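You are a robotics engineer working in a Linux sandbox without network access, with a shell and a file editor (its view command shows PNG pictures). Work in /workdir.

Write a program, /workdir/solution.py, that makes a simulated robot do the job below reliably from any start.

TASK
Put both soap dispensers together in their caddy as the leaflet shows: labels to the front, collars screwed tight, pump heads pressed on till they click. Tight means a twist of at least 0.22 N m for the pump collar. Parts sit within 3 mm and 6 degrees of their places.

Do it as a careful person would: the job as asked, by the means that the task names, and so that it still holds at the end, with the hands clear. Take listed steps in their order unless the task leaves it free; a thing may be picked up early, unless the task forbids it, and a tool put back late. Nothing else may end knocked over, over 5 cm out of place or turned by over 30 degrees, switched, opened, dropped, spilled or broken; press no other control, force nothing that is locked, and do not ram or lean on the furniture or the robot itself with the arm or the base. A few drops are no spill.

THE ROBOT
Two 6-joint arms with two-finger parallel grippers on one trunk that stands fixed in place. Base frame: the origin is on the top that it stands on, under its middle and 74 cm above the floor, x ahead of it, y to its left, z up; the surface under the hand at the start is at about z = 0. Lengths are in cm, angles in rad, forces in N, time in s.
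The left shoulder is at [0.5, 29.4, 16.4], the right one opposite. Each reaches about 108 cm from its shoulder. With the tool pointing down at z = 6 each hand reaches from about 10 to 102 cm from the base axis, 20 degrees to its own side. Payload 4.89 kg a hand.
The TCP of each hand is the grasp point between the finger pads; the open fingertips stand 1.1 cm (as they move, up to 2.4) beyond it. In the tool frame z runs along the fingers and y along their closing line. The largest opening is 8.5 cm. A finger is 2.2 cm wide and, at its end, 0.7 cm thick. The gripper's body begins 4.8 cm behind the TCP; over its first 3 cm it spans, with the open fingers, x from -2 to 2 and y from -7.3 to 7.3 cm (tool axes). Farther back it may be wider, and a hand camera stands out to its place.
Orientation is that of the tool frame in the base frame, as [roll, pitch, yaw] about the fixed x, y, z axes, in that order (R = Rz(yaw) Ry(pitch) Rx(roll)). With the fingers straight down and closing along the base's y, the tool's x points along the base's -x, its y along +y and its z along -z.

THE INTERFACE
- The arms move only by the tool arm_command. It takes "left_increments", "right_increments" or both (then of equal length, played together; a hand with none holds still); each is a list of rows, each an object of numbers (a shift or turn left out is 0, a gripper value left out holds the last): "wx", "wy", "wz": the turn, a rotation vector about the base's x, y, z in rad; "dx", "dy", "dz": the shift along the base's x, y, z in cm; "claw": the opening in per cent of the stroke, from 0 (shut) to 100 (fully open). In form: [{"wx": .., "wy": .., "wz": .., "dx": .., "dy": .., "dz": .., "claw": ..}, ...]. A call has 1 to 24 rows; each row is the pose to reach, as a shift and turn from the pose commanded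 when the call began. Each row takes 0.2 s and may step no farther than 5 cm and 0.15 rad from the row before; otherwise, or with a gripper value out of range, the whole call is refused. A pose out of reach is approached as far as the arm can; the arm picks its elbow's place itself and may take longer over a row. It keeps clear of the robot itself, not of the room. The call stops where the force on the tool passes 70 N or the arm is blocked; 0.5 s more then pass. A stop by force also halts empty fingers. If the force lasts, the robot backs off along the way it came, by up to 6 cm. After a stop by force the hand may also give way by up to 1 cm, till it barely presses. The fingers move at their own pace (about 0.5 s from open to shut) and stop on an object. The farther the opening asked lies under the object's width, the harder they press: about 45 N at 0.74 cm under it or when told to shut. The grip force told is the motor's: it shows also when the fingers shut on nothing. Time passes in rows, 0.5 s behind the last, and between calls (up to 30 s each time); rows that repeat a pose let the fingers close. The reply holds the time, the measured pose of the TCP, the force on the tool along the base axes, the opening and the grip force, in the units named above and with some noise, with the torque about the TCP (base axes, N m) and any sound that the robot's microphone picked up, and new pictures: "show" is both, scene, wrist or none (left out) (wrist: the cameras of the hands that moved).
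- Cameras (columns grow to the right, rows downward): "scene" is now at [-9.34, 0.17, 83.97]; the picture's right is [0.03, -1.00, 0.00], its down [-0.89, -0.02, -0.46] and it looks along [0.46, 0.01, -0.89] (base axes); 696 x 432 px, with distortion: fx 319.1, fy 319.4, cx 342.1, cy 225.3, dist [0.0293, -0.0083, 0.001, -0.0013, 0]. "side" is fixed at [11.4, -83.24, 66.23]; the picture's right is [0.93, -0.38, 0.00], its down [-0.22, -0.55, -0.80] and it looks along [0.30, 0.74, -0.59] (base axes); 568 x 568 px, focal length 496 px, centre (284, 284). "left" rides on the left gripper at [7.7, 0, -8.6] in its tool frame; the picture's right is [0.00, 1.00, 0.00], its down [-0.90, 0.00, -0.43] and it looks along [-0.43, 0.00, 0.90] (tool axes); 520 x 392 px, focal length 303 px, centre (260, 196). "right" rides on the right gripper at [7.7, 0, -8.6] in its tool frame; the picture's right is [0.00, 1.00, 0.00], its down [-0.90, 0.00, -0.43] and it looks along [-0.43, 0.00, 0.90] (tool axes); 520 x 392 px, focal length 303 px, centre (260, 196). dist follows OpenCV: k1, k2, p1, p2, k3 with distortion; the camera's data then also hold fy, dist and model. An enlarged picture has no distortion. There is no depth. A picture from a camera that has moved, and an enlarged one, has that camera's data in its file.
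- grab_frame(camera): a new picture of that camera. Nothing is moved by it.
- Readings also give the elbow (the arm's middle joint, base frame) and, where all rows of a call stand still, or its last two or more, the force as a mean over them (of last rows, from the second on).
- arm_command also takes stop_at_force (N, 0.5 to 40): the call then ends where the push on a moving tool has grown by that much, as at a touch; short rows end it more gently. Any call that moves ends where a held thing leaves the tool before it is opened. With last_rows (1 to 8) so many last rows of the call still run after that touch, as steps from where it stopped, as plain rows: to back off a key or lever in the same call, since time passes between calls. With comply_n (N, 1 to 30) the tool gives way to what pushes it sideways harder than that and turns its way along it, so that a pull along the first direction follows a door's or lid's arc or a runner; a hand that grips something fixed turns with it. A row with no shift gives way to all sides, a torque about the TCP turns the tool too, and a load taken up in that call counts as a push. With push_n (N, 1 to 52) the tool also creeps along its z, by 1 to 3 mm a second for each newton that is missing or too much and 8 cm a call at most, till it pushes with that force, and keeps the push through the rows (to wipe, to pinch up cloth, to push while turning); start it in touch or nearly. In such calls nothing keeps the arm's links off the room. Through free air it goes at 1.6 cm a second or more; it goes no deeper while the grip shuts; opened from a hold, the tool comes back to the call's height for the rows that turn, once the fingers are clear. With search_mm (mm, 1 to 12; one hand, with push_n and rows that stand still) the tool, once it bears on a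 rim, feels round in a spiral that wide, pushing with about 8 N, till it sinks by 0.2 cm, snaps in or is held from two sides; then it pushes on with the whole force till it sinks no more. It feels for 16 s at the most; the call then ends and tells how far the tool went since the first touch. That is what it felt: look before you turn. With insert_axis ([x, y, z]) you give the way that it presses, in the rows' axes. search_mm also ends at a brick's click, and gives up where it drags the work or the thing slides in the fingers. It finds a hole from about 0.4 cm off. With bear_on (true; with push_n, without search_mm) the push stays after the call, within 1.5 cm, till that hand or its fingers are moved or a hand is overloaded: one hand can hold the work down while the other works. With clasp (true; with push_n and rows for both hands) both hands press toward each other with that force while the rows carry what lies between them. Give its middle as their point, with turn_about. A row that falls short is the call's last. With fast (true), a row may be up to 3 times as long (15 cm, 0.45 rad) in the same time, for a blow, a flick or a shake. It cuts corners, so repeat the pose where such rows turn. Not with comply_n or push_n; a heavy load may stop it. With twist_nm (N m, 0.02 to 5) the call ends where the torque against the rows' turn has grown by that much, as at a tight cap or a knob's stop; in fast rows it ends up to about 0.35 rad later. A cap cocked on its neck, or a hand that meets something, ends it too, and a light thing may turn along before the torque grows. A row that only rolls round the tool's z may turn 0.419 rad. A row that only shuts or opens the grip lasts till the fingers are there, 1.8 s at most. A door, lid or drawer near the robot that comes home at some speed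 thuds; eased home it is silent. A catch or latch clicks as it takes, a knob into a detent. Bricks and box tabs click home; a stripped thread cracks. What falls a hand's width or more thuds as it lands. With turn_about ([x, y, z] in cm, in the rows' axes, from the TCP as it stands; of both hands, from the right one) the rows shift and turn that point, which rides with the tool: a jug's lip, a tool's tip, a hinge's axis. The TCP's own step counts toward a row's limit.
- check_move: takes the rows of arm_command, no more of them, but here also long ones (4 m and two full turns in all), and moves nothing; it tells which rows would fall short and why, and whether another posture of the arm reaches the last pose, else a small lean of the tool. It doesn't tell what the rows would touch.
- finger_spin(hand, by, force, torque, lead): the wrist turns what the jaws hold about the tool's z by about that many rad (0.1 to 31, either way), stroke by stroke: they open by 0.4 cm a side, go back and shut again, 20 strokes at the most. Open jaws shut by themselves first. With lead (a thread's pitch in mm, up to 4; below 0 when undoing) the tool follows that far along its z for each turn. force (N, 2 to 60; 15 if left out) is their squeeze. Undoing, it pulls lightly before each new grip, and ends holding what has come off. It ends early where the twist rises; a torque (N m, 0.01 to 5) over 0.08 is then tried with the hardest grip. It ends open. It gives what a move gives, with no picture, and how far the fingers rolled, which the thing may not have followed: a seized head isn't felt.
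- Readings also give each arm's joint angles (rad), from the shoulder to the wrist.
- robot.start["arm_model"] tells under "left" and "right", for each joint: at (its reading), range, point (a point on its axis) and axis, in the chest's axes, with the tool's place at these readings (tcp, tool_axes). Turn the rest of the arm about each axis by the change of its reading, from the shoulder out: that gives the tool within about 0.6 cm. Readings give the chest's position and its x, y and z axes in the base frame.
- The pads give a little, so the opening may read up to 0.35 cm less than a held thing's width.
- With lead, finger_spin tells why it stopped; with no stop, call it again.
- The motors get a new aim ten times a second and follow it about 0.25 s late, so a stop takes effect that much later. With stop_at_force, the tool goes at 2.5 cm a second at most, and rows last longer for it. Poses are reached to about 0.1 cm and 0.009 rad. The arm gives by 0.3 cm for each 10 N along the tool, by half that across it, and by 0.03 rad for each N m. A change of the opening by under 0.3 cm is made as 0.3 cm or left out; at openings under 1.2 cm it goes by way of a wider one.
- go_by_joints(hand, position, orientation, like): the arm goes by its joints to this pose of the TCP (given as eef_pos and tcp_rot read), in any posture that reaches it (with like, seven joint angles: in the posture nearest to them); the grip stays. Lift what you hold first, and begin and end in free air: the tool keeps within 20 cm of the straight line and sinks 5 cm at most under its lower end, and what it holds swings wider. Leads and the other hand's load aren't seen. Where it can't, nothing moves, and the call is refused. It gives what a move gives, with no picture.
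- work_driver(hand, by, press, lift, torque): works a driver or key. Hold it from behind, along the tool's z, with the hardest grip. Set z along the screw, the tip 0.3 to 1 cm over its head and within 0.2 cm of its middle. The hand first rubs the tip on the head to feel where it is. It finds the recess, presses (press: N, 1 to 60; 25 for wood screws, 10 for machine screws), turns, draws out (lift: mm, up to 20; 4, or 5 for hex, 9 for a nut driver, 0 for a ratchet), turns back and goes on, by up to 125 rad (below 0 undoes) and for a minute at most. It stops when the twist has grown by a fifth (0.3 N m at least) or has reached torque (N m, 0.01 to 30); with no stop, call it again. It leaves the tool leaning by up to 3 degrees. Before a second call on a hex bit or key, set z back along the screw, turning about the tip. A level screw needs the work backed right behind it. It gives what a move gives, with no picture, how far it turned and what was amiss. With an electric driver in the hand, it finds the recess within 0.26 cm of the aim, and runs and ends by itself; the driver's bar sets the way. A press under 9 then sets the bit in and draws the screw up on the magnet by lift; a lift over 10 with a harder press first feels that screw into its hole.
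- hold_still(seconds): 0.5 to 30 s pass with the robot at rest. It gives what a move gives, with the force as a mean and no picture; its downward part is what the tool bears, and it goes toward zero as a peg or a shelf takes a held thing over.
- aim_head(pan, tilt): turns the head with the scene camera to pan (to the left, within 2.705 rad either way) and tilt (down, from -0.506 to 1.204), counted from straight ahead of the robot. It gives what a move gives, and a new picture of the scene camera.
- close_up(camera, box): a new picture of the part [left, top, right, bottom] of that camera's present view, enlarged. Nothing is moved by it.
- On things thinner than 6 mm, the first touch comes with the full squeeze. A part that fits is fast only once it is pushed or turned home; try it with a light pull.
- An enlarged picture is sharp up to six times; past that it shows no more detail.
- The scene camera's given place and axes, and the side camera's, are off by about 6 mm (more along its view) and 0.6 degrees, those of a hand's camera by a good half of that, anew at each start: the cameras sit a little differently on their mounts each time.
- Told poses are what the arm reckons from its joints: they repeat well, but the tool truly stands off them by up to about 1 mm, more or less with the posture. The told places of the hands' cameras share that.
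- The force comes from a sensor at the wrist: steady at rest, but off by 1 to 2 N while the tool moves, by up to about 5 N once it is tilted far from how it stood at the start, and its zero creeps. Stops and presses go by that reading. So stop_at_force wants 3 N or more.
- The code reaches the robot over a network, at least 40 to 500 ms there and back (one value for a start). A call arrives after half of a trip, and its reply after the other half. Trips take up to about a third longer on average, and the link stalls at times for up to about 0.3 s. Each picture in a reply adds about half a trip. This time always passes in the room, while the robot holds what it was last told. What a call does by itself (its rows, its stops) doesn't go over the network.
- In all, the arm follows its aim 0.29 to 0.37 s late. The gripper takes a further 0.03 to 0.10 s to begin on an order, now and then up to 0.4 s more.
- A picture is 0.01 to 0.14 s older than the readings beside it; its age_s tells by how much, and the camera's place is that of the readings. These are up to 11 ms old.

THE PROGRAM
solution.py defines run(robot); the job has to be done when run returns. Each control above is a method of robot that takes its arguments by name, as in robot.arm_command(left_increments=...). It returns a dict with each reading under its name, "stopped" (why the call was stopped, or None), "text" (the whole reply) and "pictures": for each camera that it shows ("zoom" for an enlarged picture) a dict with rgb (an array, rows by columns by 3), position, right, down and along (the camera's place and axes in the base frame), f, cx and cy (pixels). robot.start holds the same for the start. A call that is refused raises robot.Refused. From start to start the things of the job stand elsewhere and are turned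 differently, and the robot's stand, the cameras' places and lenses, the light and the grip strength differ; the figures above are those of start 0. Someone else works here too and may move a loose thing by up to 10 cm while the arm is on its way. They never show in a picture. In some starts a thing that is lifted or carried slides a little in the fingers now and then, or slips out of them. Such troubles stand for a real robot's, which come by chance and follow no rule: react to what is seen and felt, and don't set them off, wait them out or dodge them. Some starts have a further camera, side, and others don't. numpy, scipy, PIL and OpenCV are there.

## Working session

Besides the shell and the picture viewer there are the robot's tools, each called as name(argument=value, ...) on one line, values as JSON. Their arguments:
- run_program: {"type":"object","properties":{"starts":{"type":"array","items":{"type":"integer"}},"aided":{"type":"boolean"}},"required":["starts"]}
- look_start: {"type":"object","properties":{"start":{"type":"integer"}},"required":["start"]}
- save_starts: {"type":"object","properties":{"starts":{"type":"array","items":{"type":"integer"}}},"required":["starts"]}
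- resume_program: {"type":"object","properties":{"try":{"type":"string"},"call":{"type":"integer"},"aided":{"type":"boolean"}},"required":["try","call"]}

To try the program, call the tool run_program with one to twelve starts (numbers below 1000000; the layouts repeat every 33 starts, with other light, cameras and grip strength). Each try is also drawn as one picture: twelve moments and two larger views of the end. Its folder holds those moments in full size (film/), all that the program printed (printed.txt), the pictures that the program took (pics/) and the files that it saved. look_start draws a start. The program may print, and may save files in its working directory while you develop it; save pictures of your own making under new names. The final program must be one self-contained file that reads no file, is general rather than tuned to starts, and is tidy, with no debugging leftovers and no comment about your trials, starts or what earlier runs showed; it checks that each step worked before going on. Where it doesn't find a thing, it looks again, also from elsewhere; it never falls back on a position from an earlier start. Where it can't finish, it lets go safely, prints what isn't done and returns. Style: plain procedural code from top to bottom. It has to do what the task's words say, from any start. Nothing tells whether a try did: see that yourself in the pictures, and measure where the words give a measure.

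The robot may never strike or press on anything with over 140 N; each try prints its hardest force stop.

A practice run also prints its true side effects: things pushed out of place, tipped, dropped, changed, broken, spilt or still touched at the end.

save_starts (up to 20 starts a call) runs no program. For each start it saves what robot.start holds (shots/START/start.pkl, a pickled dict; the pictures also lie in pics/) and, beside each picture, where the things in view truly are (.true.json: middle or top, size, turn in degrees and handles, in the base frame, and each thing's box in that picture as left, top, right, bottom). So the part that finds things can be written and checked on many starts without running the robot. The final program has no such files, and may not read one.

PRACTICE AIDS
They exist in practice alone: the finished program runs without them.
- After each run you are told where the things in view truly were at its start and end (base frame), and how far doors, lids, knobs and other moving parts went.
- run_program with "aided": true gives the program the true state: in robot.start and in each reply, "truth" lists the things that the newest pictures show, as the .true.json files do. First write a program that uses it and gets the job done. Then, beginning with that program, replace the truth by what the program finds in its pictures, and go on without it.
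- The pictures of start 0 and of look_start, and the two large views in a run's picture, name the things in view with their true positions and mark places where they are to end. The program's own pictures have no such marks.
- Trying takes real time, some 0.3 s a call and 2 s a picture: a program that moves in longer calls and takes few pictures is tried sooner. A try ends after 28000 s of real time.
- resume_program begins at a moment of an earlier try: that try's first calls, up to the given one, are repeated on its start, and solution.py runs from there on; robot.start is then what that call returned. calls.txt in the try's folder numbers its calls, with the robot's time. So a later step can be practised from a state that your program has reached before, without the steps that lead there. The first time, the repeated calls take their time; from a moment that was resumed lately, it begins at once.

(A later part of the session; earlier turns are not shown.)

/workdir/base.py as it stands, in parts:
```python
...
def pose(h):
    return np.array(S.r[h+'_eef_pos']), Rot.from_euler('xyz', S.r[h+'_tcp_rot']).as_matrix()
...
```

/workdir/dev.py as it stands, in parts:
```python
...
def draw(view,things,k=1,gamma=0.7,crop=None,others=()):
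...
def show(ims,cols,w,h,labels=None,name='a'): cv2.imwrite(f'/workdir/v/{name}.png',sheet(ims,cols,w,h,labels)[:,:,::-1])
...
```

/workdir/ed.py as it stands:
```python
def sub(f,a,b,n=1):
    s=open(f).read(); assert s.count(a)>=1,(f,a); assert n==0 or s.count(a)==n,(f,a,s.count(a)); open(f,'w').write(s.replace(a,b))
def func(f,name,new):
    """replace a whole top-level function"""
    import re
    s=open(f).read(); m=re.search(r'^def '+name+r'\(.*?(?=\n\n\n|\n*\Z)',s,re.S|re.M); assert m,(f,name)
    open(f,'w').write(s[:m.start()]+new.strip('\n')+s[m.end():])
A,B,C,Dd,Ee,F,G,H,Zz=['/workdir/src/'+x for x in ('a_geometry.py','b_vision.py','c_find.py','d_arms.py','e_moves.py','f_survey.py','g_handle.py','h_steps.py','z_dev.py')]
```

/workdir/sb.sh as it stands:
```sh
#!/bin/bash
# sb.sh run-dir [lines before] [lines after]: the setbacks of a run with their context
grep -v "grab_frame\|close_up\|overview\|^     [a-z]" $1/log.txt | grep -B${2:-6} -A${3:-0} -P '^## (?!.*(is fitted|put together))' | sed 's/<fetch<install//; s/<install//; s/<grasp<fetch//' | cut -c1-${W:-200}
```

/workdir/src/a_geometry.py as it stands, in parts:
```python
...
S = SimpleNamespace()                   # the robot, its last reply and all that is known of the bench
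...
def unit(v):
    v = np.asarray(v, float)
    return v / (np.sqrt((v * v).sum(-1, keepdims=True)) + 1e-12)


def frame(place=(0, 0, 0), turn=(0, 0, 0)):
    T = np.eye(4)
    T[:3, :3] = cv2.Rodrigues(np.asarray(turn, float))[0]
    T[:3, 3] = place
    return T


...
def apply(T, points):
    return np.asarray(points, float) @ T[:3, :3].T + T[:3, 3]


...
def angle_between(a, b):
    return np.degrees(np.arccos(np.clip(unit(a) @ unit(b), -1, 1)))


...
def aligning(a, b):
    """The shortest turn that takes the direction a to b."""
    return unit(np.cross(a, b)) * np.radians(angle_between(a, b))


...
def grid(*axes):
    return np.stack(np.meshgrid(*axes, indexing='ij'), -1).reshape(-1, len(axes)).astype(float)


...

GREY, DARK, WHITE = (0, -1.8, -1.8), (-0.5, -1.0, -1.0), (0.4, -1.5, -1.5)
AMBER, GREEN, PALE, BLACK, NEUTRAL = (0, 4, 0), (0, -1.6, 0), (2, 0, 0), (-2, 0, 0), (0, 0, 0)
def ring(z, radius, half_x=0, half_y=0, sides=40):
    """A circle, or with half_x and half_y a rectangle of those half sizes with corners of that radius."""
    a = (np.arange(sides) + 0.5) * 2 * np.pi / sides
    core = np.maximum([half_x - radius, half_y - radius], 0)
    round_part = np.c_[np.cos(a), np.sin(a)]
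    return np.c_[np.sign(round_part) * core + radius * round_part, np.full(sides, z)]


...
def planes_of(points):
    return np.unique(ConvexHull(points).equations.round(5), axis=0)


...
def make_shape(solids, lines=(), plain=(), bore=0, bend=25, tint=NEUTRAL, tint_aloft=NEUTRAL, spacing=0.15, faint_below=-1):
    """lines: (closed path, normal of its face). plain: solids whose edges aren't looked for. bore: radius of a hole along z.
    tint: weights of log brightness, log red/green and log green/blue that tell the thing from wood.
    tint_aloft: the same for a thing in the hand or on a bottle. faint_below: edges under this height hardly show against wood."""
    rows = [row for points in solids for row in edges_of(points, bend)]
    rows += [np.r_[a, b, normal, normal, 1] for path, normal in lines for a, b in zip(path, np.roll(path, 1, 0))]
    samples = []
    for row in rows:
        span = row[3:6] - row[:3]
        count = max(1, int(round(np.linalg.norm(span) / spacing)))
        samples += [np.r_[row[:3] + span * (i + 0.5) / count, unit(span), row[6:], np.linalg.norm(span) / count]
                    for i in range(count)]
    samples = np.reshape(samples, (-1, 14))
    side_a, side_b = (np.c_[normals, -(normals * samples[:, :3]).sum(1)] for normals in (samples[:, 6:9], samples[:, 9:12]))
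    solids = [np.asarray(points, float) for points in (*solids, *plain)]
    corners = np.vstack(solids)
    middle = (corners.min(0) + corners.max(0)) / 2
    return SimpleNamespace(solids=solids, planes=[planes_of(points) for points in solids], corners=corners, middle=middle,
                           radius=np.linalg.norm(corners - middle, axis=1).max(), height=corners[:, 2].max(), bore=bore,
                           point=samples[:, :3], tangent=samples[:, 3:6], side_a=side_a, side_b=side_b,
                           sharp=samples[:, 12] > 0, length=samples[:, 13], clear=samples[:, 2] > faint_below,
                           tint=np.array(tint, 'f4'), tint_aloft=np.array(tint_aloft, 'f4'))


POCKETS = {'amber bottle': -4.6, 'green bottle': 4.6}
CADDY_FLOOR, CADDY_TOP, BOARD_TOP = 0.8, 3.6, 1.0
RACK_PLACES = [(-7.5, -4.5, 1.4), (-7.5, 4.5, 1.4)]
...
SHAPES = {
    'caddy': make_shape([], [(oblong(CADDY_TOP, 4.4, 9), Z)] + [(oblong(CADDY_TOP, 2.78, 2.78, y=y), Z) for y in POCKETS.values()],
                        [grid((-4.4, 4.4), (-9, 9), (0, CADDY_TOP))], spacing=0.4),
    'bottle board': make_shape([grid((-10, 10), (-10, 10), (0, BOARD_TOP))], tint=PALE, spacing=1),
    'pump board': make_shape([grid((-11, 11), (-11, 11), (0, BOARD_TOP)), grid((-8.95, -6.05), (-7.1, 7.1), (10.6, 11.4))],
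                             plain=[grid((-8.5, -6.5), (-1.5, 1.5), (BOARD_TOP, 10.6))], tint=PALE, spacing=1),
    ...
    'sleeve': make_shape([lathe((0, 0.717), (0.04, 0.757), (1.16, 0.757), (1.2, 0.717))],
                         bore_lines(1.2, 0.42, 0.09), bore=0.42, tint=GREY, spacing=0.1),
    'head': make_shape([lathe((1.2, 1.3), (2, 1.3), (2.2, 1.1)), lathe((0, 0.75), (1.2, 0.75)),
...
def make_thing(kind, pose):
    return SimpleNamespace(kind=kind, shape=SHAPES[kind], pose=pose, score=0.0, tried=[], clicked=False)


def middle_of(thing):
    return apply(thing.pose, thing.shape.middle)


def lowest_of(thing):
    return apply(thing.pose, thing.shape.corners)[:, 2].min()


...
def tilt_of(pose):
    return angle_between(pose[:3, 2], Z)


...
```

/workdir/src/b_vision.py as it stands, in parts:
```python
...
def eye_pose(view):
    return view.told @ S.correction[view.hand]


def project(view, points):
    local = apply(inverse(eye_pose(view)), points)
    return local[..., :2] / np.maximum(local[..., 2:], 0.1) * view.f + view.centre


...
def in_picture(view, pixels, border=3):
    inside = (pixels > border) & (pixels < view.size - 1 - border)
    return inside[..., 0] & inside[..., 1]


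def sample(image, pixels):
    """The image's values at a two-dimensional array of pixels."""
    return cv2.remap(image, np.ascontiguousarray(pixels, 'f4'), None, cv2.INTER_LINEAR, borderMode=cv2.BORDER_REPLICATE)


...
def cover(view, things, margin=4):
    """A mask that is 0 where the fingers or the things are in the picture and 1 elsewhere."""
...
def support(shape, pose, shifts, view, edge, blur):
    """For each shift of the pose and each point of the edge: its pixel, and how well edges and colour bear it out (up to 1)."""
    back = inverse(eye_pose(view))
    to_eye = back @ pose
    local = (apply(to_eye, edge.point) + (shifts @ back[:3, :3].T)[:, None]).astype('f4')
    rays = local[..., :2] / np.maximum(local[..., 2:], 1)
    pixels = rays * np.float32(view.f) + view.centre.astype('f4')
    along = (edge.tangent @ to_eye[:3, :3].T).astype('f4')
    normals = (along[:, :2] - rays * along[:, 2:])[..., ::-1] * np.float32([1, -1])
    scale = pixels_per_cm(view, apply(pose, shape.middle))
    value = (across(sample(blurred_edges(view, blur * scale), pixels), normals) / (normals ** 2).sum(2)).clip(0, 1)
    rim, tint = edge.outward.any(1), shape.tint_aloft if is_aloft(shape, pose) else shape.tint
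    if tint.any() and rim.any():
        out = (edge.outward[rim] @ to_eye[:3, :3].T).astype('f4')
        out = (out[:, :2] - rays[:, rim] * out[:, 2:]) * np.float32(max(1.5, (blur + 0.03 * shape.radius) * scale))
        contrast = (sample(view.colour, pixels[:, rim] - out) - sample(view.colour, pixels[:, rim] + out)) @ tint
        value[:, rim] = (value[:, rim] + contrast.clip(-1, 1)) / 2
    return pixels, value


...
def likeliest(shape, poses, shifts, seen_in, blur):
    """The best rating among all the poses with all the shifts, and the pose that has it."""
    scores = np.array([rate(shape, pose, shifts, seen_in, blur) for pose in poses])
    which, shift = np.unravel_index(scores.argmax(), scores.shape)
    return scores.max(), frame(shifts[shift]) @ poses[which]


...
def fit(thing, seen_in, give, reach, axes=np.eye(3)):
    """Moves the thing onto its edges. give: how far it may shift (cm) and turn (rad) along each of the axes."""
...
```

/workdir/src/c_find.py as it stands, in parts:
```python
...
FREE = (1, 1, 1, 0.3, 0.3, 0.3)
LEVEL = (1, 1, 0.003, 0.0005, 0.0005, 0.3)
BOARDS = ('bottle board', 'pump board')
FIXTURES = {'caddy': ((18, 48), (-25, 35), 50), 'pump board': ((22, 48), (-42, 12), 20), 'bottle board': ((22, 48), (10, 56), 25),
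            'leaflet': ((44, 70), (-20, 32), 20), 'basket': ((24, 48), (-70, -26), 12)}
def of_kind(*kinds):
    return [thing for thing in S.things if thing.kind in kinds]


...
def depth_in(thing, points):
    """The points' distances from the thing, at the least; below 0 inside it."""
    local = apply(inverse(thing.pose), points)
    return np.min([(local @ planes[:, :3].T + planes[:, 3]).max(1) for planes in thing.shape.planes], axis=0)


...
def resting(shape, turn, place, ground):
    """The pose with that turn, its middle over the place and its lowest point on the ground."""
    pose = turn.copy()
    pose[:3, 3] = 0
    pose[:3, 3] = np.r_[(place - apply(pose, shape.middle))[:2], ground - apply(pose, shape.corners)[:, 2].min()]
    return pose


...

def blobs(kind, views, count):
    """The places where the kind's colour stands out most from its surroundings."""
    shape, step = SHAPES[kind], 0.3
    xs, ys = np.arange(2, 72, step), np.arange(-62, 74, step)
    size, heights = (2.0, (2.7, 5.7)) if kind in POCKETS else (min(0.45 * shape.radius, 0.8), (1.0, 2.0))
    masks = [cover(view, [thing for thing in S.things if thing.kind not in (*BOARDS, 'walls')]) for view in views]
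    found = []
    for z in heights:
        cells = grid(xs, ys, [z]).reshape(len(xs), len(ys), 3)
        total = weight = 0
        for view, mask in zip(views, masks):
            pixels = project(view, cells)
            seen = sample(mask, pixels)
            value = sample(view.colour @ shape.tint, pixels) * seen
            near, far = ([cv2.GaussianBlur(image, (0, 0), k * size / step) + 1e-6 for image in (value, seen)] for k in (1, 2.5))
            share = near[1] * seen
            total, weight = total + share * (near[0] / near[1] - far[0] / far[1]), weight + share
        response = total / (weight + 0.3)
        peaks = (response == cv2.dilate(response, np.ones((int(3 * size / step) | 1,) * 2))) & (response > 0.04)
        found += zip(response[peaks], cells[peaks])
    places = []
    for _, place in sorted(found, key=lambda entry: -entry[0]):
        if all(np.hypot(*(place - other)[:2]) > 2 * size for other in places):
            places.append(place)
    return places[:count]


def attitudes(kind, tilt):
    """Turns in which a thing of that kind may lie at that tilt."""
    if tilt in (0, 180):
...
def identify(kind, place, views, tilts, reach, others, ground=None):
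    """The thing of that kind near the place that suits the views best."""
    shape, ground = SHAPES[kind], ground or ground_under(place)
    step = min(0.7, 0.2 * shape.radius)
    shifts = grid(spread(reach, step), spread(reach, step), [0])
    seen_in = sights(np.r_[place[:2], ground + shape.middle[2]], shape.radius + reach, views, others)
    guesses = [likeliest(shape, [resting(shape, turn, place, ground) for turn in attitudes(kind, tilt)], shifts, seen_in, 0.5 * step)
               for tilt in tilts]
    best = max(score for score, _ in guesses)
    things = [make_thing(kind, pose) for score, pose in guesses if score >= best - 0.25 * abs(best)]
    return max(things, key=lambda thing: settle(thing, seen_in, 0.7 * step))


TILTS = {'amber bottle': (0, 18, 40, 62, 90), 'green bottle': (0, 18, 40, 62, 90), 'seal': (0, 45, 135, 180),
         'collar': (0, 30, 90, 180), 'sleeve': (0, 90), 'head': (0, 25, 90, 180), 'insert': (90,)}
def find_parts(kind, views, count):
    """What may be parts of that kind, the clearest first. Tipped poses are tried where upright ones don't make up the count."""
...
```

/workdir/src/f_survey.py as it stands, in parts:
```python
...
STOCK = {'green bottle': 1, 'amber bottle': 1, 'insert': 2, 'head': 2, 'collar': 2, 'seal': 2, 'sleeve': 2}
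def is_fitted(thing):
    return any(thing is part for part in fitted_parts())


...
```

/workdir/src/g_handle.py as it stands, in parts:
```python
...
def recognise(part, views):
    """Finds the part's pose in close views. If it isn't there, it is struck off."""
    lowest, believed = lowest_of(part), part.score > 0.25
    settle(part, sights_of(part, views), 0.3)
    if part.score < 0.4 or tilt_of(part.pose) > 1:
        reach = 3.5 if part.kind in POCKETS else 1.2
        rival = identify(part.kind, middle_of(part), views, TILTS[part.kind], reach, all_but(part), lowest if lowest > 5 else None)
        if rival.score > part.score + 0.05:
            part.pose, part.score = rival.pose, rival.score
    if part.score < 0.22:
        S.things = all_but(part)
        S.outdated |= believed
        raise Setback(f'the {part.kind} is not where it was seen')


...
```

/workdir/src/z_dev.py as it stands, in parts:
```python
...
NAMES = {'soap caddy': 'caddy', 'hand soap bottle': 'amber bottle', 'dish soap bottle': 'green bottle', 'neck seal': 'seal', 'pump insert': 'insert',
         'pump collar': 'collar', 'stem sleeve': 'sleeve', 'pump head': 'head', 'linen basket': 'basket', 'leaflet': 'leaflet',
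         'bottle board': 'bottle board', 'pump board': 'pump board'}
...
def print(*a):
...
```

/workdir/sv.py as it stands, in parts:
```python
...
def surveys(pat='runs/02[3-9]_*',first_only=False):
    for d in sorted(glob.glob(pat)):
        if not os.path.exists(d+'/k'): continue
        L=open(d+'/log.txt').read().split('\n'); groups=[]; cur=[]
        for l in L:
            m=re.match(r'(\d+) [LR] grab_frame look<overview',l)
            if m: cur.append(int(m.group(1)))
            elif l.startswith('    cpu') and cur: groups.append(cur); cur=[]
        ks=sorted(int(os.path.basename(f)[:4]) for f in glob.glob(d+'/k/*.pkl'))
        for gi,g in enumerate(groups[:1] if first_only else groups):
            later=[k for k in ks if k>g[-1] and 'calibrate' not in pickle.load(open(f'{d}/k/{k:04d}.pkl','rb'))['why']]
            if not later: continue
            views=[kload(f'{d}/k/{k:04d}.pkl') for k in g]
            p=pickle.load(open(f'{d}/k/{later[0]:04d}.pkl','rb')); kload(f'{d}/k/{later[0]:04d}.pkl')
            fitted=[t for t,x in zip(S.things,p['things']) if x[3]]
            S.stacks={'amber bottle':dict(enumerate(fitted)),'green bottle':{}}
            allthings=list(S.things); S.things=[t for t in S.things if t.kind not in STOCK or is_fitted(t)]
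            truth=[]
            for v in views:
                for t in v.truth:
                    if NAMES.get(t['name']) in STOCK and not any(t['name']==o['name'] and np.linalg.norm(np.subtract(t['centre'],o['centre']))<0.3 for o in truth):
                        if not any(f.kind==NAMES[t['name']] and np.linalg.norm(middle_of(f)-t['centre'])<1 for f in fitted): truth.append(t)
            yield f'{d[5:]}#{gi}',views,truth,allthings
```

View /workdir/v/a.png

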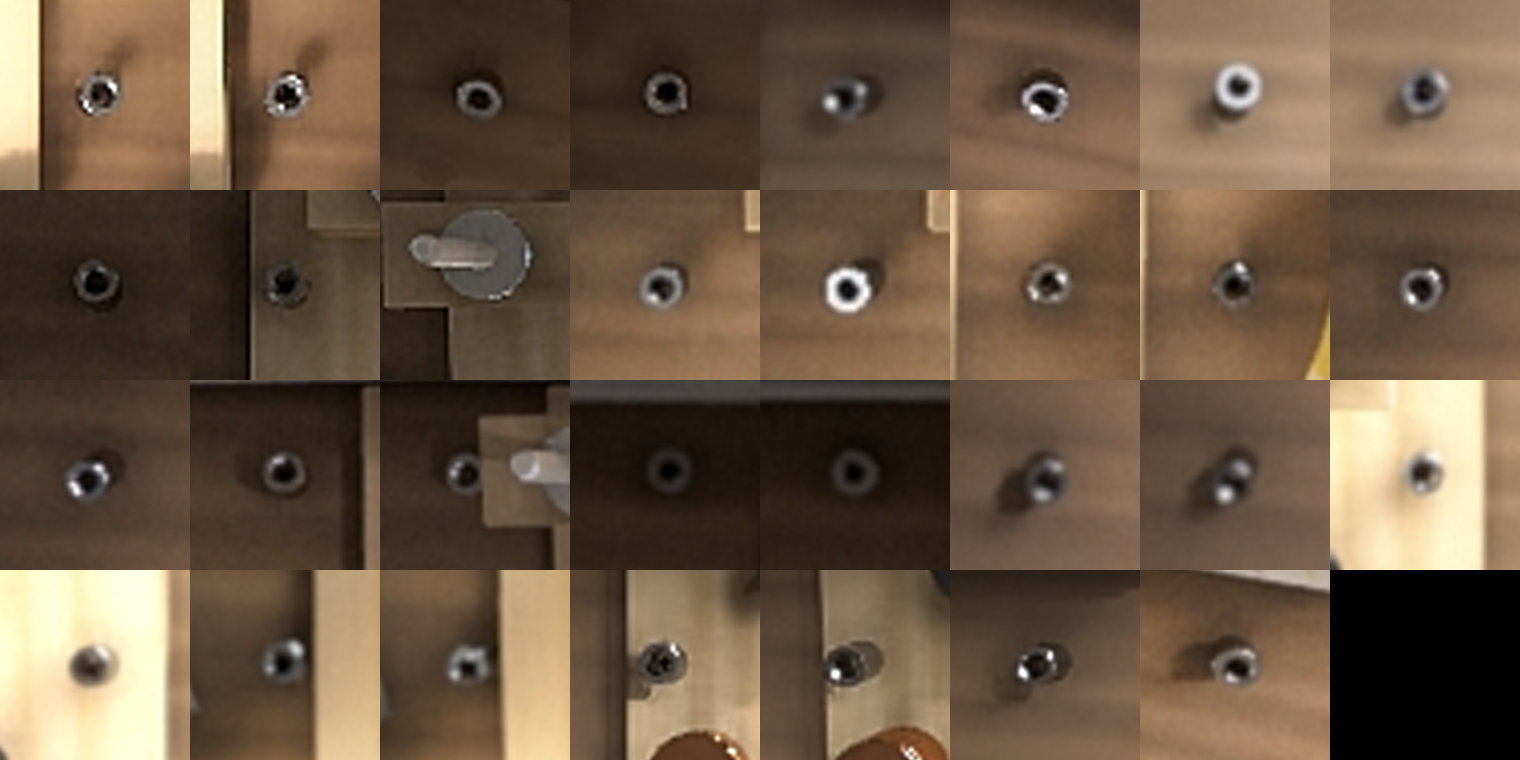

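```bash
cd /workdir && cp -r src /tmp/src_025 && cat > /tmp/p2.py <<'EOF'
import sys; sys.path.insert(0,'/workdir')
from ed import *
sub(A,"GREY, DARK, WHITE = (0, -1.8, -1.8), (-0.5, -1.0, -1.0), (0.4, -1.5, -1.5)","GREY, DARK, WHITE, SHADE = (0, -1.8, -1.8), (-0.5, -1.0, -1.0), (0.4, -1.5, -1.5), (-1, 0, 0)")
sub(A,"that tell the thing from wood.\n","that tell the thing from wood; of several, any will do.\n")
sub(A,"tint=np.array(tint, 'f4'), tint_aloft=np.array(tint_aloft, 'f4'))","tint=np.array(tint, 'f4', ndmin=2).T, tint_aloft=np.array(tint_aloft, 'f4', ndmin=2).T)")
sub(A,"bore=0.42, tint=GREY, spacing","bore=0.42, tint=(GREY, SHADE), spacing")
sub(B,"(value[:, rim] + contrast.clip(-1, 1)) / 2","(value[:, rim] + contrast.max(2).clip(-1, 1)) / 2")
func(C,'blobs','''def blobs(kind, views, count):
    """The places where the kind's colour stands out most from its surroundings on nearly all sides."""
    shape, step = SHAPES[kind], 0.3
    xs, ys = np.arange(2, 72, step), np.arange(-62, 74, step)
    size, heights = (2.0, (2.7, 5.7)) if kind in POCKETS else (min(0.45 * shape.radius, 0.8), (0.7, 1.7))
    around = np.round(ring(0, 3.5 * size / step, sides=8)[:, :2]).astype(int)
    masks = [cover(view, [thing for thing in S.things if thing.kind not in (*BOARDS, 'walls')]) for view in views]
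    found = []
    for z in heights:
        cells = grid(xs, ys, [z]).reshape(len(xs), len(ys), 3)
        total = weight = 0
        for view, mask in zip(views, masks):
            pixels = project(view, cells)
            seen = sample(mask, pixels)
            share = cv2.GaussianBlur(seen, (0, 0), size / step) + 1e-6
            value = cv2.GaussianBlur(sample(view.colour, pixels) * seen[..., None], (0, 0), size / step) @ shape.tint / share[..., None]
            known = np.where(share[..., None] > 0.3, value, -9)
            contrasts = np.sort([(value - np.roll(known, offset, (0, 1))).max(2) for offset in around], axis=0)
            share *= seen * (contrasts[3] < 5)
            total, weight = total + share * contrasts[0 if kind == 'sleeve' else 1], weight + share
        response = total / (weight + 0.3)
        peaks = (response == cv2.dilate(response, np.ones((int(3 * size / step) | 1,) * 2))) & (response > 0.05)
        found += zip(response[peaks], cells[peaks])
    places = []
    for _, place in sorted(found, key=lambda entry: -entry[0]):
        if all(np.hypot(*(place - other)[:2]) > 2 * size for other in places):
            places.append(place)
    return places[:count]
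''')
sub(C,'''LEVEL = (1, 1, 0.003, 0.0005, 0.0005, 0.3)
''','''TIPPING = (1, 1, 0.003, 0.04, 0.04, 0.1)
LEVEL = (1, 1, 0.003, 0.0005, 0.0005, 0.3)
''')
func(C,'settle','''def is_sunk(thing, ground):
    """Whether some of the thing that lies on that ground would be inside a piece of furniture."""
    furniture = [other for other in of_kind(*FIXTURES, 'arm base', 'mast') if (other.kind, ground) != ('caddy', CADDY_FLOOR)]
    return any(depth_in(other, apply(thing.pose, thing.shape.corners)).min() < -0.35 for other in furniture)


def settle(thing, seen_in, reach):
    """Fits the thing freely. A pose close to that in which it rests on the ground is the likelier, most of all if it lies flat."""
    fit(thing, seen_in, FREE, reach)
    if not seen_in or lowest_of(thing) > 5:
        return thing.score
    is_bottle, middle = thing.kind in POCKETS, middle_of(thing)
    faces = (-Z, X, -X, Y, -Y) if is_bottle else (-Z, Z)
    down = min((thing.pose[:3, :3] @ face for face in faces), key=lambda normal: normal[2])
    is_flat = angle_between(down, -Z) < (6 if is_bottle else 25)
    turns = [(frame(turn=aligning(down, -Z)) @ thing.pose, LEVEL, 1.0)] * bool(is_flat)
    turns += [] if is_bottle else [(thing.pose, TIPPING, 0.65 if is_flat else 0.9)]
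    is_hanging = thing.kind == 'insert' and is_flat
    places = middle + grid((-0.4, 0.4), (-0.4, 0.4), [0]) * (1 if is_flat else 1 + thing.shape.radius)
    grounds = (RACK_PLACES[0][2], 2.3) if is_hanging else set(map(ground_under, places))
    ray = sum(unit(eye_pose(view)[:3, 3] - middle) for view, _ in seen_in)
    thing.score *= 0.88 if is_bottle else 0.5
    for (turn, give, trust), ground in itertools.product(turns, grounds):
        rival = make_thing(thing.kind, resting(thing.shape, turn, middle, ground))
        lift = (middle_of(rival) - middle)[2]
        rival.pose[:2, 3] += ray[:2] / ray[2] * lift
        if abs(lift) < 2 and trust * fit(rival, seen_in, give, 0.5 * reach) > thing.score and (is_hanging or not is_sunk(rival, ground)):
            thing.pose, thing.score = rival.pose, trust * rival.score
    return thing.score
''')
EOF
python /tmp/p2.py && cat > t_sv.py <<'EOF'
import sys; sys.path.insert(0,'/workdir')
from sv import *
for name,views,truth,allt in surveys(*sys.argv[1:]):
    out=[]; t0=time.process_time()
    for kind,total in STOCK.items():
        count = total - len(of_kind(kind))
        found = [thing for thing in find_parts(kind, views, count) if thing.score > 0.13] if count else []
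        S.things += found[:count]; o=''
        tr=[t for t in truth if NAMES[t['name']]==kind]; bad=0; n=0
        for i,f in enumerate(found[:count+1]):
            e=[np.linalg.norm(middle_of(f)-t['centre']) for t in tr]
            if e and min(e)<1.2:
                t=tr[np.argmin(e)]; n+=i<count; dt=abs(tilt_of(f.pose)-(t['tilt'] or 0)); dt=min(dt,abs(180-dt)) if kind=='sleeve' else dt
                o+=f"{f.score*100:2.0f}"+(f"(e{min(e):.1f} dt{dt:.0f})" if min(e)>0.35 or dt>8 else '')+' '
            else: o+=f"F{f.score*100:2.0f} "
        if count: out.append(f"{kind[:2]}{'' if n==count else '!!'} {o}")
    print(f'{name:15s}','| '.join(out),f'{time.process_time()-t0:.0f}s',flush=True)
EOF
export OPENBLAS_NUM_THREADS=1; python t_sv.py 'runs/02[34]_*' > o1.txt 2>&1 & python t_sv.py 'runs/025_*' > o2.txt 2>&1; wait; cat o1.txt o2.txt
```

```text
023_start16#0   gr 44 | am 41 | in 38 33 | he 41 39 | co 50 48 F15 | se 48 48 | sl 31 28 F23  20s
023_start24#0   gr 50 | am 39 | in 46 41 | he 45 42 F15 | co 56 53 | se 57 56 | sl 32 31  17s
023_start26#0   gr 50 | am 38 | in 48 44 | he 44 41 | co 56 54 | se 58 49 | sl!! 43 F30 28  18s
023_start28#0   gr 38 | am 42 | in 38 32 | he 41 35 | co 47 47 | se 49 27 F15 | sl!! 36 F28 26  21s
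023_start28#1   gr 37 F15 | in 42 35 | he 38 37 | co 51 45 | se 52 27 F16 | sl 38 26 F25  17s
023_start32#0   gr 55 55 | am 37 | in 45 41 | he 42 39 F15 | co 52 38 | se 53 29 F16 | sl 47 26 F24  22s
023_start5#0    gr 36 F15 | am 47 | in 47 46 | he 43 43 F14 | co 56 55 | se 56 52 | sl 40 35  14s
023_start8#0    gr 48 | am 33 31 | in 41 41 | he 21(e0.5 dt98) 20(e0.4 dt0) | co 47 47 | se 51 51 F17 | sl 40 34 F20  29s
023_start9#0    gr 33 | am!! F22 | in 43 40 | he 38 37 F14 | co 47 45 | se 53 49 F16 | sl 42 38  17s
024_start0#0    gr 42(e0.4 dt1) | am 25(e0.5 dt1) | in 45 42 | he 46 44 F13 | co 54 51 | se 55 52 F15 | sl 40 36 F15  17s
024_start1#0    gr 34 | am 51 | in 53 48 | he 46 43 F16 | co 56 46 | se 51 34 F14 | sl 44 36 F14  21s
024_start1#1    gr 32 | in 50 46 | he 44 43 | co 57 47 | se 52 35 | sl 35 33 F13  15s
024_start10#0   gr 41 | am 41 | in 47 41 | he 43 42 F15 | co 49 40 | se 55 49 F17 | sl 43 41 F23  18s
024_start11#0   gr 51 | am 31 | in 45 41 | he 40 19(e0.9 dt165) F13 | co 52 42 | se 53 44 F18 | sl 39 34  25s
024_start14#0   gr 43 F13 | am 41 | in 44 44 | he 38 34 F15 | co 49 46 | se 60 58 | sl 35 15(e0.4 dt0)  22s
024_start24#0   gr 54 F13 | am 40 F17 | in 45 42 | he 48 42 F15 | co 54 54 | se 56 56 | sl 34 29 F17  20s
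024_start28#0   gr 36 | am 39 | in 42 32 | he 37 37 | co 49 42 | se 44 23(e0.1 dt14) F13 | sl 34 21 F20  24s
024_start6#0    gr!! F17 | am 37 | in 48 40 | he 46 43 F16 | co 57 53 | se 61 39 F18 | sl 31 31 F13  14s
024_start6#1    he 46 44 | sl 30 F15  9s
025_start200#0  gr 41 | am 16(e0.7 dt47) | in 46 44 | he 46 46 F13 | co 54 49 | se 59 52 | sl 35 34 F15  19s
025_start200#1  he 46 44 | co 56 | sl 38 37 F14  9s
025_start202#0  gr 36 | am 34 | in 48 45 | he 44 43 | co 53 39 | se 50 36 F16 | sl 38 25 F14  20s
025_start203#0  gr 48 | am 33 | in 43 40 | he 39 36 F13 | co 49 46 | se 58 55 F16 | sl 45 28 F19  23s
025_start203#1  he 41 17(e1.0 dt0) | sl 30 F16  18s
025_start206#0  gr 59 | am 52 | in 38 34 | he 43 40 F20 | co 55 51 F16 | se 56 55 | sl 27 23 F22  19s
025_start211#0  gr 49 F17 | am 39(e0.4 dt0) | in 43 39 | he 43 41 F14 | co 54 51 | se 61 58 F19 | sl 48 37  20s
025_start214#0  gr 50 | am 43 | in 36 34 | he 37 37 | co 47 46 F17 | se 53 53 | sl 30 29 F23  19s
025_start214#1  he 38 35 | co 49 | sl 44 29 F15  14s
025_start215#0  gr 40 | am 41 | in 42 38 | he 42 40 | co 41 39 | se 57 54 F19 | sl!! 43 F29 F28  21s
025_start220#0  gr 38(e0.5 dt7) F29 | am 36 | in 44 43 | he 37 37 | co 50 46 | se 51 48(e0.4 dt0) | sl 33 31 F14  17s
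025_start224#0  gr!! F21 | am 32 32 | in 47 43 | he 42 40 | co 52 46 | se 58 49 F15 | sl 38 36 F18  20s
025_start226#0  gr 34 | am 34 | in 39 34 | he 36 17(e0.4 dt0) F14 | co 43 40 | se 48 24(e0.2 dt15) F23 | sl!! 49 F30 21  34s
025_start226#1  gr 42 | in 39 31 | he 33 19(e0.4 dt0) | co 46 41 | se 52 26 F21 | sl!! 46 F27 20  27s
025_start228#0  gr 49 | am 39 | in 40 39 | he 39 38 | co 56 39 | se 56 54 | sl 33 24 F19  21s
025_start228#1  he 39 38 | sl 23  8s
025_start230#0  gr 47 | am 44 | in 36 35 | he 40 40 F14 | co 51 50 | se 51 25 | sl 28 26 F14  27s
025_start230#1  he 40 36 | sl 29 28  9s
```

```bash
cd /workdir && cat > /tmp/p3.py <<'EOF'
import sys; sys.path.insert(0,'/workdir')
from ed import *
sub(A,'''    middle = (corners.min(0) + corners.max(0)) / 2
    return SimpleNamespace(solids=solids, planes=[planes_of(points) for points in solids], corners=corners, middle=middle,
''','''    bulk = max(solids, key=lambda points: ConvexHull(points).volume)
    middle, core = ((points.min(0) + points.max(0)) / 2 for points in (corners, bulk))
    return SimpleNamespace(solids=solids, planes=[planes_of(points) for points in solids], corners=corners, middle=middle, core=core,
''')
sub(A,'''def lowest_of(thing):''','''def core_of(thing):
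    """The middle of the thing's bulkiest solid."""
    return apply(thing.pose, thing.shape.core)


def lowest_of(thing):''')
sub(C,'its middle over the place','its core over the place')
sub(C,'(place - apply(pose, shape.middle))[:2]','(place - apply(pose, shape.core))[:2]')
sub(C,"(min(0.45 * shape.radius, 0.8), (0.7, 1.7))","(min(0.45 * shape.radius, 0.8), np.add((0.3, 1.3), 0.5 * min(shape.core[2], 2)))")
sub(C,"contrasts[0 if kind == 'sleeve' else 1]","contrasts[min(int(shape.radius / 1.4), 3)]")
sub(C,"resting(thing.shape, turn, middle, ground))\n        lift = (middle_of(rival) - middle)[2]","resting(thing.shape, turn, middle, ground))\n        lift = (core_of(rival) - middle)[2]")
sub(C,"is_bottle, middle = thing.kind in POCKETS, middle_of(thing)","is_bottle, middle = thing.kind in POCKETS, core_of(thing)")
sub(C,"0.65 if is_flat else 0.9","0.7 if is_flat or thing.kind == 'sleeve' else 0.9")
sub(G,"identify(part.kind, middle_of(part), views","identify(part.kind, core_of(part), views")
EOF
python /tmp/p3.py; export OPENBLAS_NUM_THREADS=1; python t_sv.py 'runs/02[34]_*' > o1.txt 2>&1 & python t_sv.py 'runs/025_*' > o2.txt 2>&1; wait; cat o1.txt o2.txt
```

```text
023_start16#0   gr 44 | am 41 | in 38 33 | he 41 39 | co 50 48 F15 | se 48 48 | sl 31 28 F18  19s
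023_start24#0   gr 50 | am 39 | in 46 41 | he 45 42 F16 | co 56 53 | se 57 56 | sl 32 31  16s
023_start26#0   gr 50 | am 38 F15 | in 48 44 | he 44 41 | co 56 54 | se 58 49 | sl 44 28 F23  19s
023_start28#0   gr 38 | am 42 | in 38 32 | he 41 35 | co 47 47 | se 49 28 F14 | sl 36 26 F22  21s
023_start28#1   gr 37 | in 42 35 | he 38 37 | co 51 45 | se 52 27 F16 | sl 38 26 F19  19s
023_start32#0   gr 55 55 | am 37 | in 45 41 | he 42 39 F16 | co 52 38 | se 53 30 F16 | sl 47 26 F19  23s
023_start5#0    gr 38 | am 47 | in 47 46 | he 43 43 F16 | co 56 55 | se 56 52 | sl 40 35  17s
023_start8#0    gr 48 | am 31 | in 41 41 | he 44 41 | co 47 45 | se 51 51 F18 | sl 40 34 F20  19s
023_start9#0    gr 33 | am 38 | in 43 40 | he 38 37 F13 | co 47 45 | se 53 49 F16 | sl 42 38  17s
024_start0#0    gr 42(e0.4 dt1) | am 30 | in 45 42 | he 46 44 F14 | co 54 51 | se 55 52 F15 | sl 40 36 F15  19s
024_start1#0    gr 34 | am 51 | in 53 48 | he 46 43 F16 | co 57 46 | se 51 34 F14 | sl 44 36 F14  23s
024_start1#1    gr 32 | in 50 46 | he 44 43 | co 57 47 | se 52 35 | sl 35 33 F13  16s
024_start10#0   gr 41 | am 41 | in 47 41 | he 43 42 F15 | co 49 40 | se 55 49 F17 | sl 43 41 F23  16s
024_start11#0   gr 50 | am 31 | in 45 41 | he 45 40 | co 52 42 | se 53 44 F18 | sl 39 34  18s
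024_start14#0   gr 43 | am 41 | in 44 44 | he 38 34 F14 | co 49 46 | se 60 58 | sl!! 36 F19 15(e0.4 dt0)  20s
024_start24#0   gr 54 | am 40 | in 45 42 | he 48 42 F16 | co 54 54 | se 56 56 | sl 34 29  23s
024_start28#0   gr 36 | am 39 | in 42 32 | he 37 37 | co 49 42 | se 44 25 F13 | sl 34 21 F19  30s
024_start6#0    gr!! F16 | am 37 | in 48 40 | he 46 43 F13 | co 57 53 | se 61 32(e0.4 dt107) | sl 31 31 F13  21s
024_start6#1    he 46 44 | sl 30  11s
025_start200#0  gr 41 | am 27 F14 | in 46 44 | he 46 46 F15 | co 54 49 | se 59 52 | sl 35 34 F15  16s
025_start200#1  he 46 44 | co 56 | sl 38 37 F14  8s
025_start202#0  gr 36 F20 | am 34 | in 48 45 | he 44 43 F13 | co 53 39 | se 51 37 F16 | sl 38 25  20s
025_start203#0  gr 48 | am 35 | in 43 40 | he 39 37 F15 | co 49 46 | se 58 55 F16 | sl 45 28 F15  18s
025_start203#1  he 41 37 | sl 30 F16  6s
025_start206#0  gr 59 | am 52 F14 | in 38 34 | he 43 40 | co 55 51 F16 | se 56 55 | sl 27 23 F17  19s
025_start211#0  gr 49 49 | am 40(e0.4 dt0) F14 | in 43 39 | he 42 41 F14 | co 53 51 | se 61 58 F19 | sl 48 37  15s
025_start214#0  gr 50 | am 43 F15 | in 36 34 | he 37 37 F14 | co 47 46 F17 | se 53 53 | sl 30 29 F18  20s
025_start214#1  he 38 34 | co 49 | sl 44 29  11s
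025_start215#0  gr 40 | am 40 | in 42 38 | he 42 40 | co 41 39 | se 57 54 F19 | sl!! 43 F22 F22  23s
025_start220#0  gr 43(e0.4 dt4) F29 | am 36 F13 | in 44 43 | he 37 37 | co 50 46 | se 51 48(e0.4 dt0) | sl 34 31 F14  18s
025_start224#0  gr 44 43 | am 32 F14 | in 47 43 | he 42 40 | co 52 46 | se 58 49 F15 | sl 38 36 F18  19s
025_start226#0  gr 30(e0.4 dt4) | am 34 | in 39 34 | he 36 32 | co 43 40 | se!! 48 F24 24(e0.2 dt12) | sl!! F24 21 F14  26s
025_start226#1  gr 42 | in 39 31 | he 33 32 | co 46 41 | se 51 26 F21 | sl!! 46 F21 21  18s
025_start228#0  gr 49 | am 39 F16 | in 40 39 | he 39 38 F13 | co 56 39 | se 56 54 | sl 33 24 F14  20s
025_start228#1  he 39 38 | sl 23  9s
025_start230#0  gr 47 | am 45 | in 36 35 | he 40 40 F15 | co 52 50 | se!! 50 F23 | sl 28 26  32s
025_start230#1  he 39 36 | sl 29 28 F17  12s
```

```bash
cd /workdir && cat > /tmp/t5.py <<'EOF'
import sys; sys.path.insert(0,'/workdir')
from sv import *
ims=[]
for pat,kind in (('runs/024_start6','green bottle'),('runs/025_start230','seal'),('runs/025_start215','sleeve')):
  for name,views,truth,allt in surveys(pat,True):
    order=list(STOCK); S.things+=[t for t in allt if t.kind in STOCK and not is_fitted(t) and order.index(t.kind)<order.index(kind)]
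    pl=blobs(kind,views,7); print(name,np.round(pl,1).tolist())
    for t in truth:
        if NAMES[t['name']]==kind:
            c=np.array(t['centre']); f=identify(kind,c,views,TILTS[kind],1,S.things); print('  ',c,t['tilt'],f.score,middle_of(f)-c,tilt_of(f.pose))
            if f.score<0.4 or kind=='green bottle':
                for v in [v for v in views if in_picture(v,project(v,c),-5)][:4]: ims.append(draw(v,[f],3,0.8,(c,22 if kind in POCKETS else 9)))
show(ims,5,300,300)
EOF
python /tmp/t5.py; grep "green bottle" runs/024_start6/log.txt | head -2 | cut -c1-150
```

```text
024_start6#0 [[35.3, 58.3, 2.7], [29.9, 18.4, 2.7], [30.8, 12.1, 5.7], [15.5, -49.4, 2.7], [65.0, -50.0, 2.7], [19.7, -47.9, 2.7], [59.3, -52.1, 5.7]]
   [36.9 52.6  6.7] 0 0.37954247660946844 [ 0.091  0.088 -0.05 ] 0.0007362905513330109
025_start230#0 [[32.0, 45.7, 1.5], [43.4, 50.8, 1.5], [25.4, 13.6, 0.5], [32.3, -0.5, 1.5], [46.1, -10.1, 1.5], [45.5, -19.7, 0.5], [29.0, -28.4, 1.5]]
   [31.8 45.5  1.4] 0 0.5042511946723431 [ 0.154 -0.027  0.   ] 0.00013127030105383774
   [43.1 51.3  1. ] 49 0.2091836360043823 [ 0.581 -0.782  1.064] 50.80404196601179
025_start215#0 [[58.4, -18.5, 0.6], [28.7, -23.9, 1.6], [55.7, -58.1, 1.6], [38.0, -21.2, 1.6], [42.8, -5.6, 1.6], [28.7, -10.4, 1.6], [56.9, -58.7, 0.6]]
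   [ 58.2 -18.5   0.6] 0 0.4314992944566447 [-0.018 -0.126 -0.   ] 0.00012371177188108813
   [42.7 -5.5  1.6] 0 0.171250329287801 [ 0.111 -0.282  0.   ] 0.00011613832416513067
     green bottle 0.19 at[34.71 58.48  2.38] tilt41.2 yaw-52 err[-0.83  2.41 -0.07] truetilt0 dyaw7
===== install [('bottle', 'green bottle')] call 87 cpu 31 real 237
```

View /workdir/v/a.png

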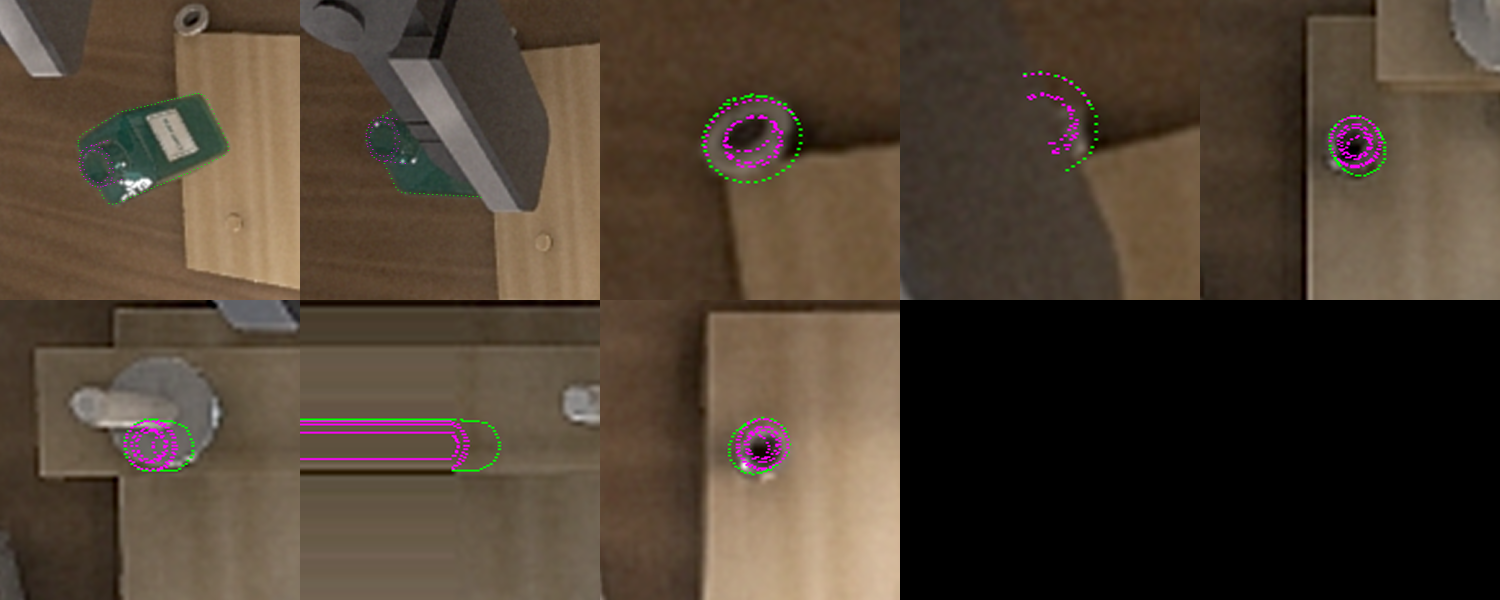

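```bash
cd /workdir && cat > /tmp/p4.py <<'EOF'
import sys; sys.path.insert(0,'/workdir')
from ed import *
func(C,'resting','''def resting(shape, turn, place, ground, seen_in=()):
    """The pose with that turn and its lowest point on the ground. Its core is over the place, or in line with it as it is seen."""
    pose = turn.copy()
    pose[:3, 3] = 0
    pose[2, 3] = ground - apply(pose, shape.corners)[:, 2].min()
    ray, offset = sum([unit(eye_pose(view)[:3, 3] - place) for view, _ in seen_in], 0.01 * Z), place - apply(pose, shape.core)
    pose[:2, 3] = (offset - ray / ray[2] * offset[2])[:2]
    return pose
''')
sub(C,'''    ray = sum(unit(eye_pose(view)[:3, 3] - middle) for view, _ in seen_in)
''','')
sub(C,'''resting(thing.shape, turn, middle, ground))
        lift = (core_of(rival) - middle)[2]
        rival.pose[:2, 3] += ray[:2] / ray[2] * lift
        if abs(lift) < 2 and trust * fit(rival, seen_in, give, 0.5 * reach) > thing.score and (is_hanging or not is_sunk(rival, ground)):
            thing.pose, thing.score = rival.pose, trust * rival.score
''','''resting(thing.shape, turn, middle, ground, seen_in))
        if abs(core_of(rival) - middle)[2] < 2 and trust * fit(rival, seen_in, give, 0.5 * reach) > thing.score:
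            if is_hanging or not is_sunk(rival, ground):
                thing.pose, thing.score = rival.pose, trust * rival.score
''')
sub(C,'''    guesses = [likeliest(shape, [resting(shape, turn, place, ground) for turn in attitudes(kind, tilt)], shifts, seen_in, 0.5 * step)
               for tilt in tilts]
''','''    guesses = [likeliest(shape, [resting(shape, turn, place, ground, seen_in) for turn in attitudes(kind, tilt)], shifts, seen_in, step / 2)
               for tilt in tilts]
''')
EOF
python /tmp/p4.py; export OPENBLAS_NUM_THREADS=1; (python t_sv.py 'runs/02[34]_*' > o1.txt 2>&1 & python t_sv.py 'runs/025_*' > o2.txt 2>&1; wait; cat o1.txt o2.txt | grep '!!\|(e\|Error'); for s in 226 200 214; do echo "=== $s"; W=180 ./sb.sh runs/025_start$s 7 ; done
```

```text
023_start28#1   gr 37 | in 42 35 | he 38 37 | co 50 45 | se 52 26(e0.1 dt10) F16 | sl 38 26 F19  20s
024_start0#0    gr 42 | am 26(e0.4 dt1) | in 45 42 | he 46 44 F14 | co 54 51 | se 55 52 F15 | sl 40 36 F15  19s
024_start14#0   gr 43 | am 41 | in 44 44 | he 38 34 F16 | co 49 46 | se 60 58 | sl!! 36 F19 15(e0.4 dt0)  18s
024_start28#0   gr 36 | am 39 | in 42 32 | he 38 37 | co 50 42 | se 44 23(e0.1 dt14) F13 | sl 34 21 F18  27s
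025_start211#0  gr 49 48 | am 39(e0.4 dt0) | in 43 39 | he 42 41 F14 | co 54 51 | se 61 58 F19 | sl 48 37  19s
025_start215#0  gr 40 | am 40 | in 42 38 | he 42 40 | co 40 39 | se 56 54 F19 | sl!! 43 F23 F23  20s
025_start220#0  gr 44(e0.6 dt2) 43(e0.4 dt4) | am 36 F13 | in 44 43 | he 37 37 | co 50 45 | se 51 48(e0.4 dt0) | sl 34 31  18s
025_start226#0  gr 30(e0.4 dt4) | am 34 | in 39 34 | he 36 32 F15 | co 44 40 | se 48 26 F23 | sl!! 49 F24 21  26s
025_start226#1  gr 42 | in 39 31 | he 33 32 | co 47 41 | se 52 24 F21 | sl!! 46 F21 20  20s
025_start230#0  gr 47 | am 45 | in 36 35 | he 40 40 F14 | co 52 50 | se 51 24(e0.6 dt86) | sl 28 26  30s
=== 226
115 216s L travel<reach_one<inspect<grasp n14  p[43.   19.18 24.03] tilt14 yaw1 gap8.51 g0 F[0.1 0.  0.3]  
    recognise green bottle 0.55 at[51.   18.81  2.66] tilt90.0 yaw-168 err[ 0.07 -0.1  -0.04] truetilt90 dyaw-108
    label True [12.93 -1.04  0.   -1.28] green bottle 0.55 at[51.   18.81  2.66] tilt90.0 yaw-168 err[ 0.07 -0.1  -0.04] truetilt90 dyaw-108
118 224s L travel<hover_over n20  p[45.05 28.97 14.2 ] tilt30 yaw120 gap7.44 g0 F[0.2 1.  0. ]  
119 225s L travel<hover_over n1  p[45.08 28.97 10.89] tilt30 yaw120 gap7.44 g0 F[0.5 0.4 0.4]  
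    plan 1 left cost11.1 gap7.4 directFalse nearFalse p[47.37 25.09  3.11] z[ 0.25 -0.43 -0.87] y[-0.87 -0.5  -0.  ]
    recognise green bottle 0.07 at[51.43 28.49  2.2 ] tilt64.4 yaw-166 err[-1.41 -3.57  1.94] truetilt90 dyaw-107
## 225 s: the green bottle is not where it was seen
--
    home True [ 0.01 -0.01  0.01] seal 0.61 at[29.64 -0.17 11.51] tilt0.0 yaw163 err[ 0.04 -0.17  0.01] truetilt0 dyaw77
## 397 s: the seal is fitted (amber bottle)
===== install [('seal', 'green bottle')] call 224 cpu 95 real 746
226 401s L travel<reach_one<inspect<grasp n9  p[22.32 22.19 10.59] tilt37 yaw4 gap8.51 g0 F[ 0.7 -0.3  2.1]  
229 407s L travel<reach_one<inspect<grasp n20  p[27.24 23.76 14.46] tilt43 yaw-106 gap8.51 g0 F[-0.4 -0.2  1.2]  
230 408s L travel<reach_one<inspect<grasp n1  p[27.27 23.74 10.64] tilt43 yaw-106 gap8.51 g0 F[-0.3  0.2  2.3]  
    recognise seal 0.23 at[23.18 28.99  0.64] tilt50.0 yaw89 err[-0.01 -0.21 -0.1 ] truetilt55 dyaw-1
## 408 s: the seal cannot be reached
=== 200
218 347s R travel<hover_over n9  p[28.11 -6.97  9.63] tilt0 yaw76 gap4.92 g0 F[ 0.2  0.3 -0.2]  
    plan 2 right cost-0.9 gap4.9 directTrue nearFalse p[28.09 -6.98  3.62] z[ 0.  0. -1.] y[-0.97  0.24 -0.  ]
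    recognise collar 0.67 at[28.   -7.02  1.  ] tilt0.0 yaw5 err[-0.   -0.02 -0.  ] truetilt0 dyaw-175
221 349s R travel<hover_over n2  p[27.96 -7.01  9.63] tilt0 yaw80 gap4.92 g0 F[0.6 0.2 0. ]  
    plan 2 right cost-1.3 gap4.9 directTrue nearTrue p[28.   -7.02  3.62] z[-0.  0. -1.] y[-0.99  0.17  0.  ]
222 352s R feel<grasp n14 {'stop_at_force': 8} p[28.04 -6.99  3.67] tilt0 yaw80 gap4.92 g0 F[0.1 0.  0.5]  
223 354s R set_gap<take_hold n1  p[28.04 -6.99  3.66] tilt0 yaw80 gap2.81 g0 F[0.2 0.1 0.6]  
## 354 s: the fingers missed the collar
--
    home True [0.07 0.09 0.01] collar 0.52 at[34.01  5.43 10.81] tilt0.0 yaw-180 err[0.01 0.03 0.01] truetilt0 dyaw-111
## 491 s: the collar is fitted (green bottle)
===== install [('collar', 'amber bottle')] call 261 cpu 66 real 1033
263 494s R travel<reach_one<inspect<grasp n7  p[32.99 -2.44 13.51] tilt24 yaw-87 gap8.52 g0 F[-0.4  1.1  0.9]  
266 500s R travel<reach_one<inspect<grasp n20  p[32.92 -5.39 21.82] tilt26 yaw38 gap8.52 g0 F[-0.1  1.1  0.9]  
267 502s R travel<reach_one<inspect<grasp n10  p[32.93 -6.62 14.54] tilt26 yaw95 gap8.52 g0 F[0.  1.2 0.7]  
    recognise collar 0.01 at[28.18 -6.82  1.6 ] tilt2.2 yaw5 err[-2.05  8.46  0.6 ] truetilt0 dyaw-170
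## 502 s: the collar is not where it was seen
=== 214
273 584s R glide<rise n3  p[34.95  4.57 19.65] tilt0 yaw-89 gap4.73 g0 F[-0.1  0.9 -0.5]  
    home True [-0.08 -0.19  0.01] collar 0.46 at[34.92  4.43 10.81] tilt0.0 yaw173 err[-0.08  0.03  0.01] truetilt0 dyaw-28
## 584 s: the collar is fitted (green bottle)
===== install [('collar', 'amber bottle')] call 274 cpu 73 real 1100
276 588s R travel<hover_over n8  p[26.63 -8.11  9.66] tilt0 yaw-78 gap5.04 g0 F[ 0.3  0.9 -0.1]  
    plan 2 right cost-1.1 gap4.9 directTrue nearFalse p[26.66 -8.15  3.62] z[ 0. -0. -1.] y[0.98 0.21 0.  ]
    recognise collar 0.19 at[24.4  -8.97  2.32] tilt92.9 yaw-173 err[-4.6   4.13  0.27] truetilt0 dyaw45
## 588 s: the collar is not where it was seen
```

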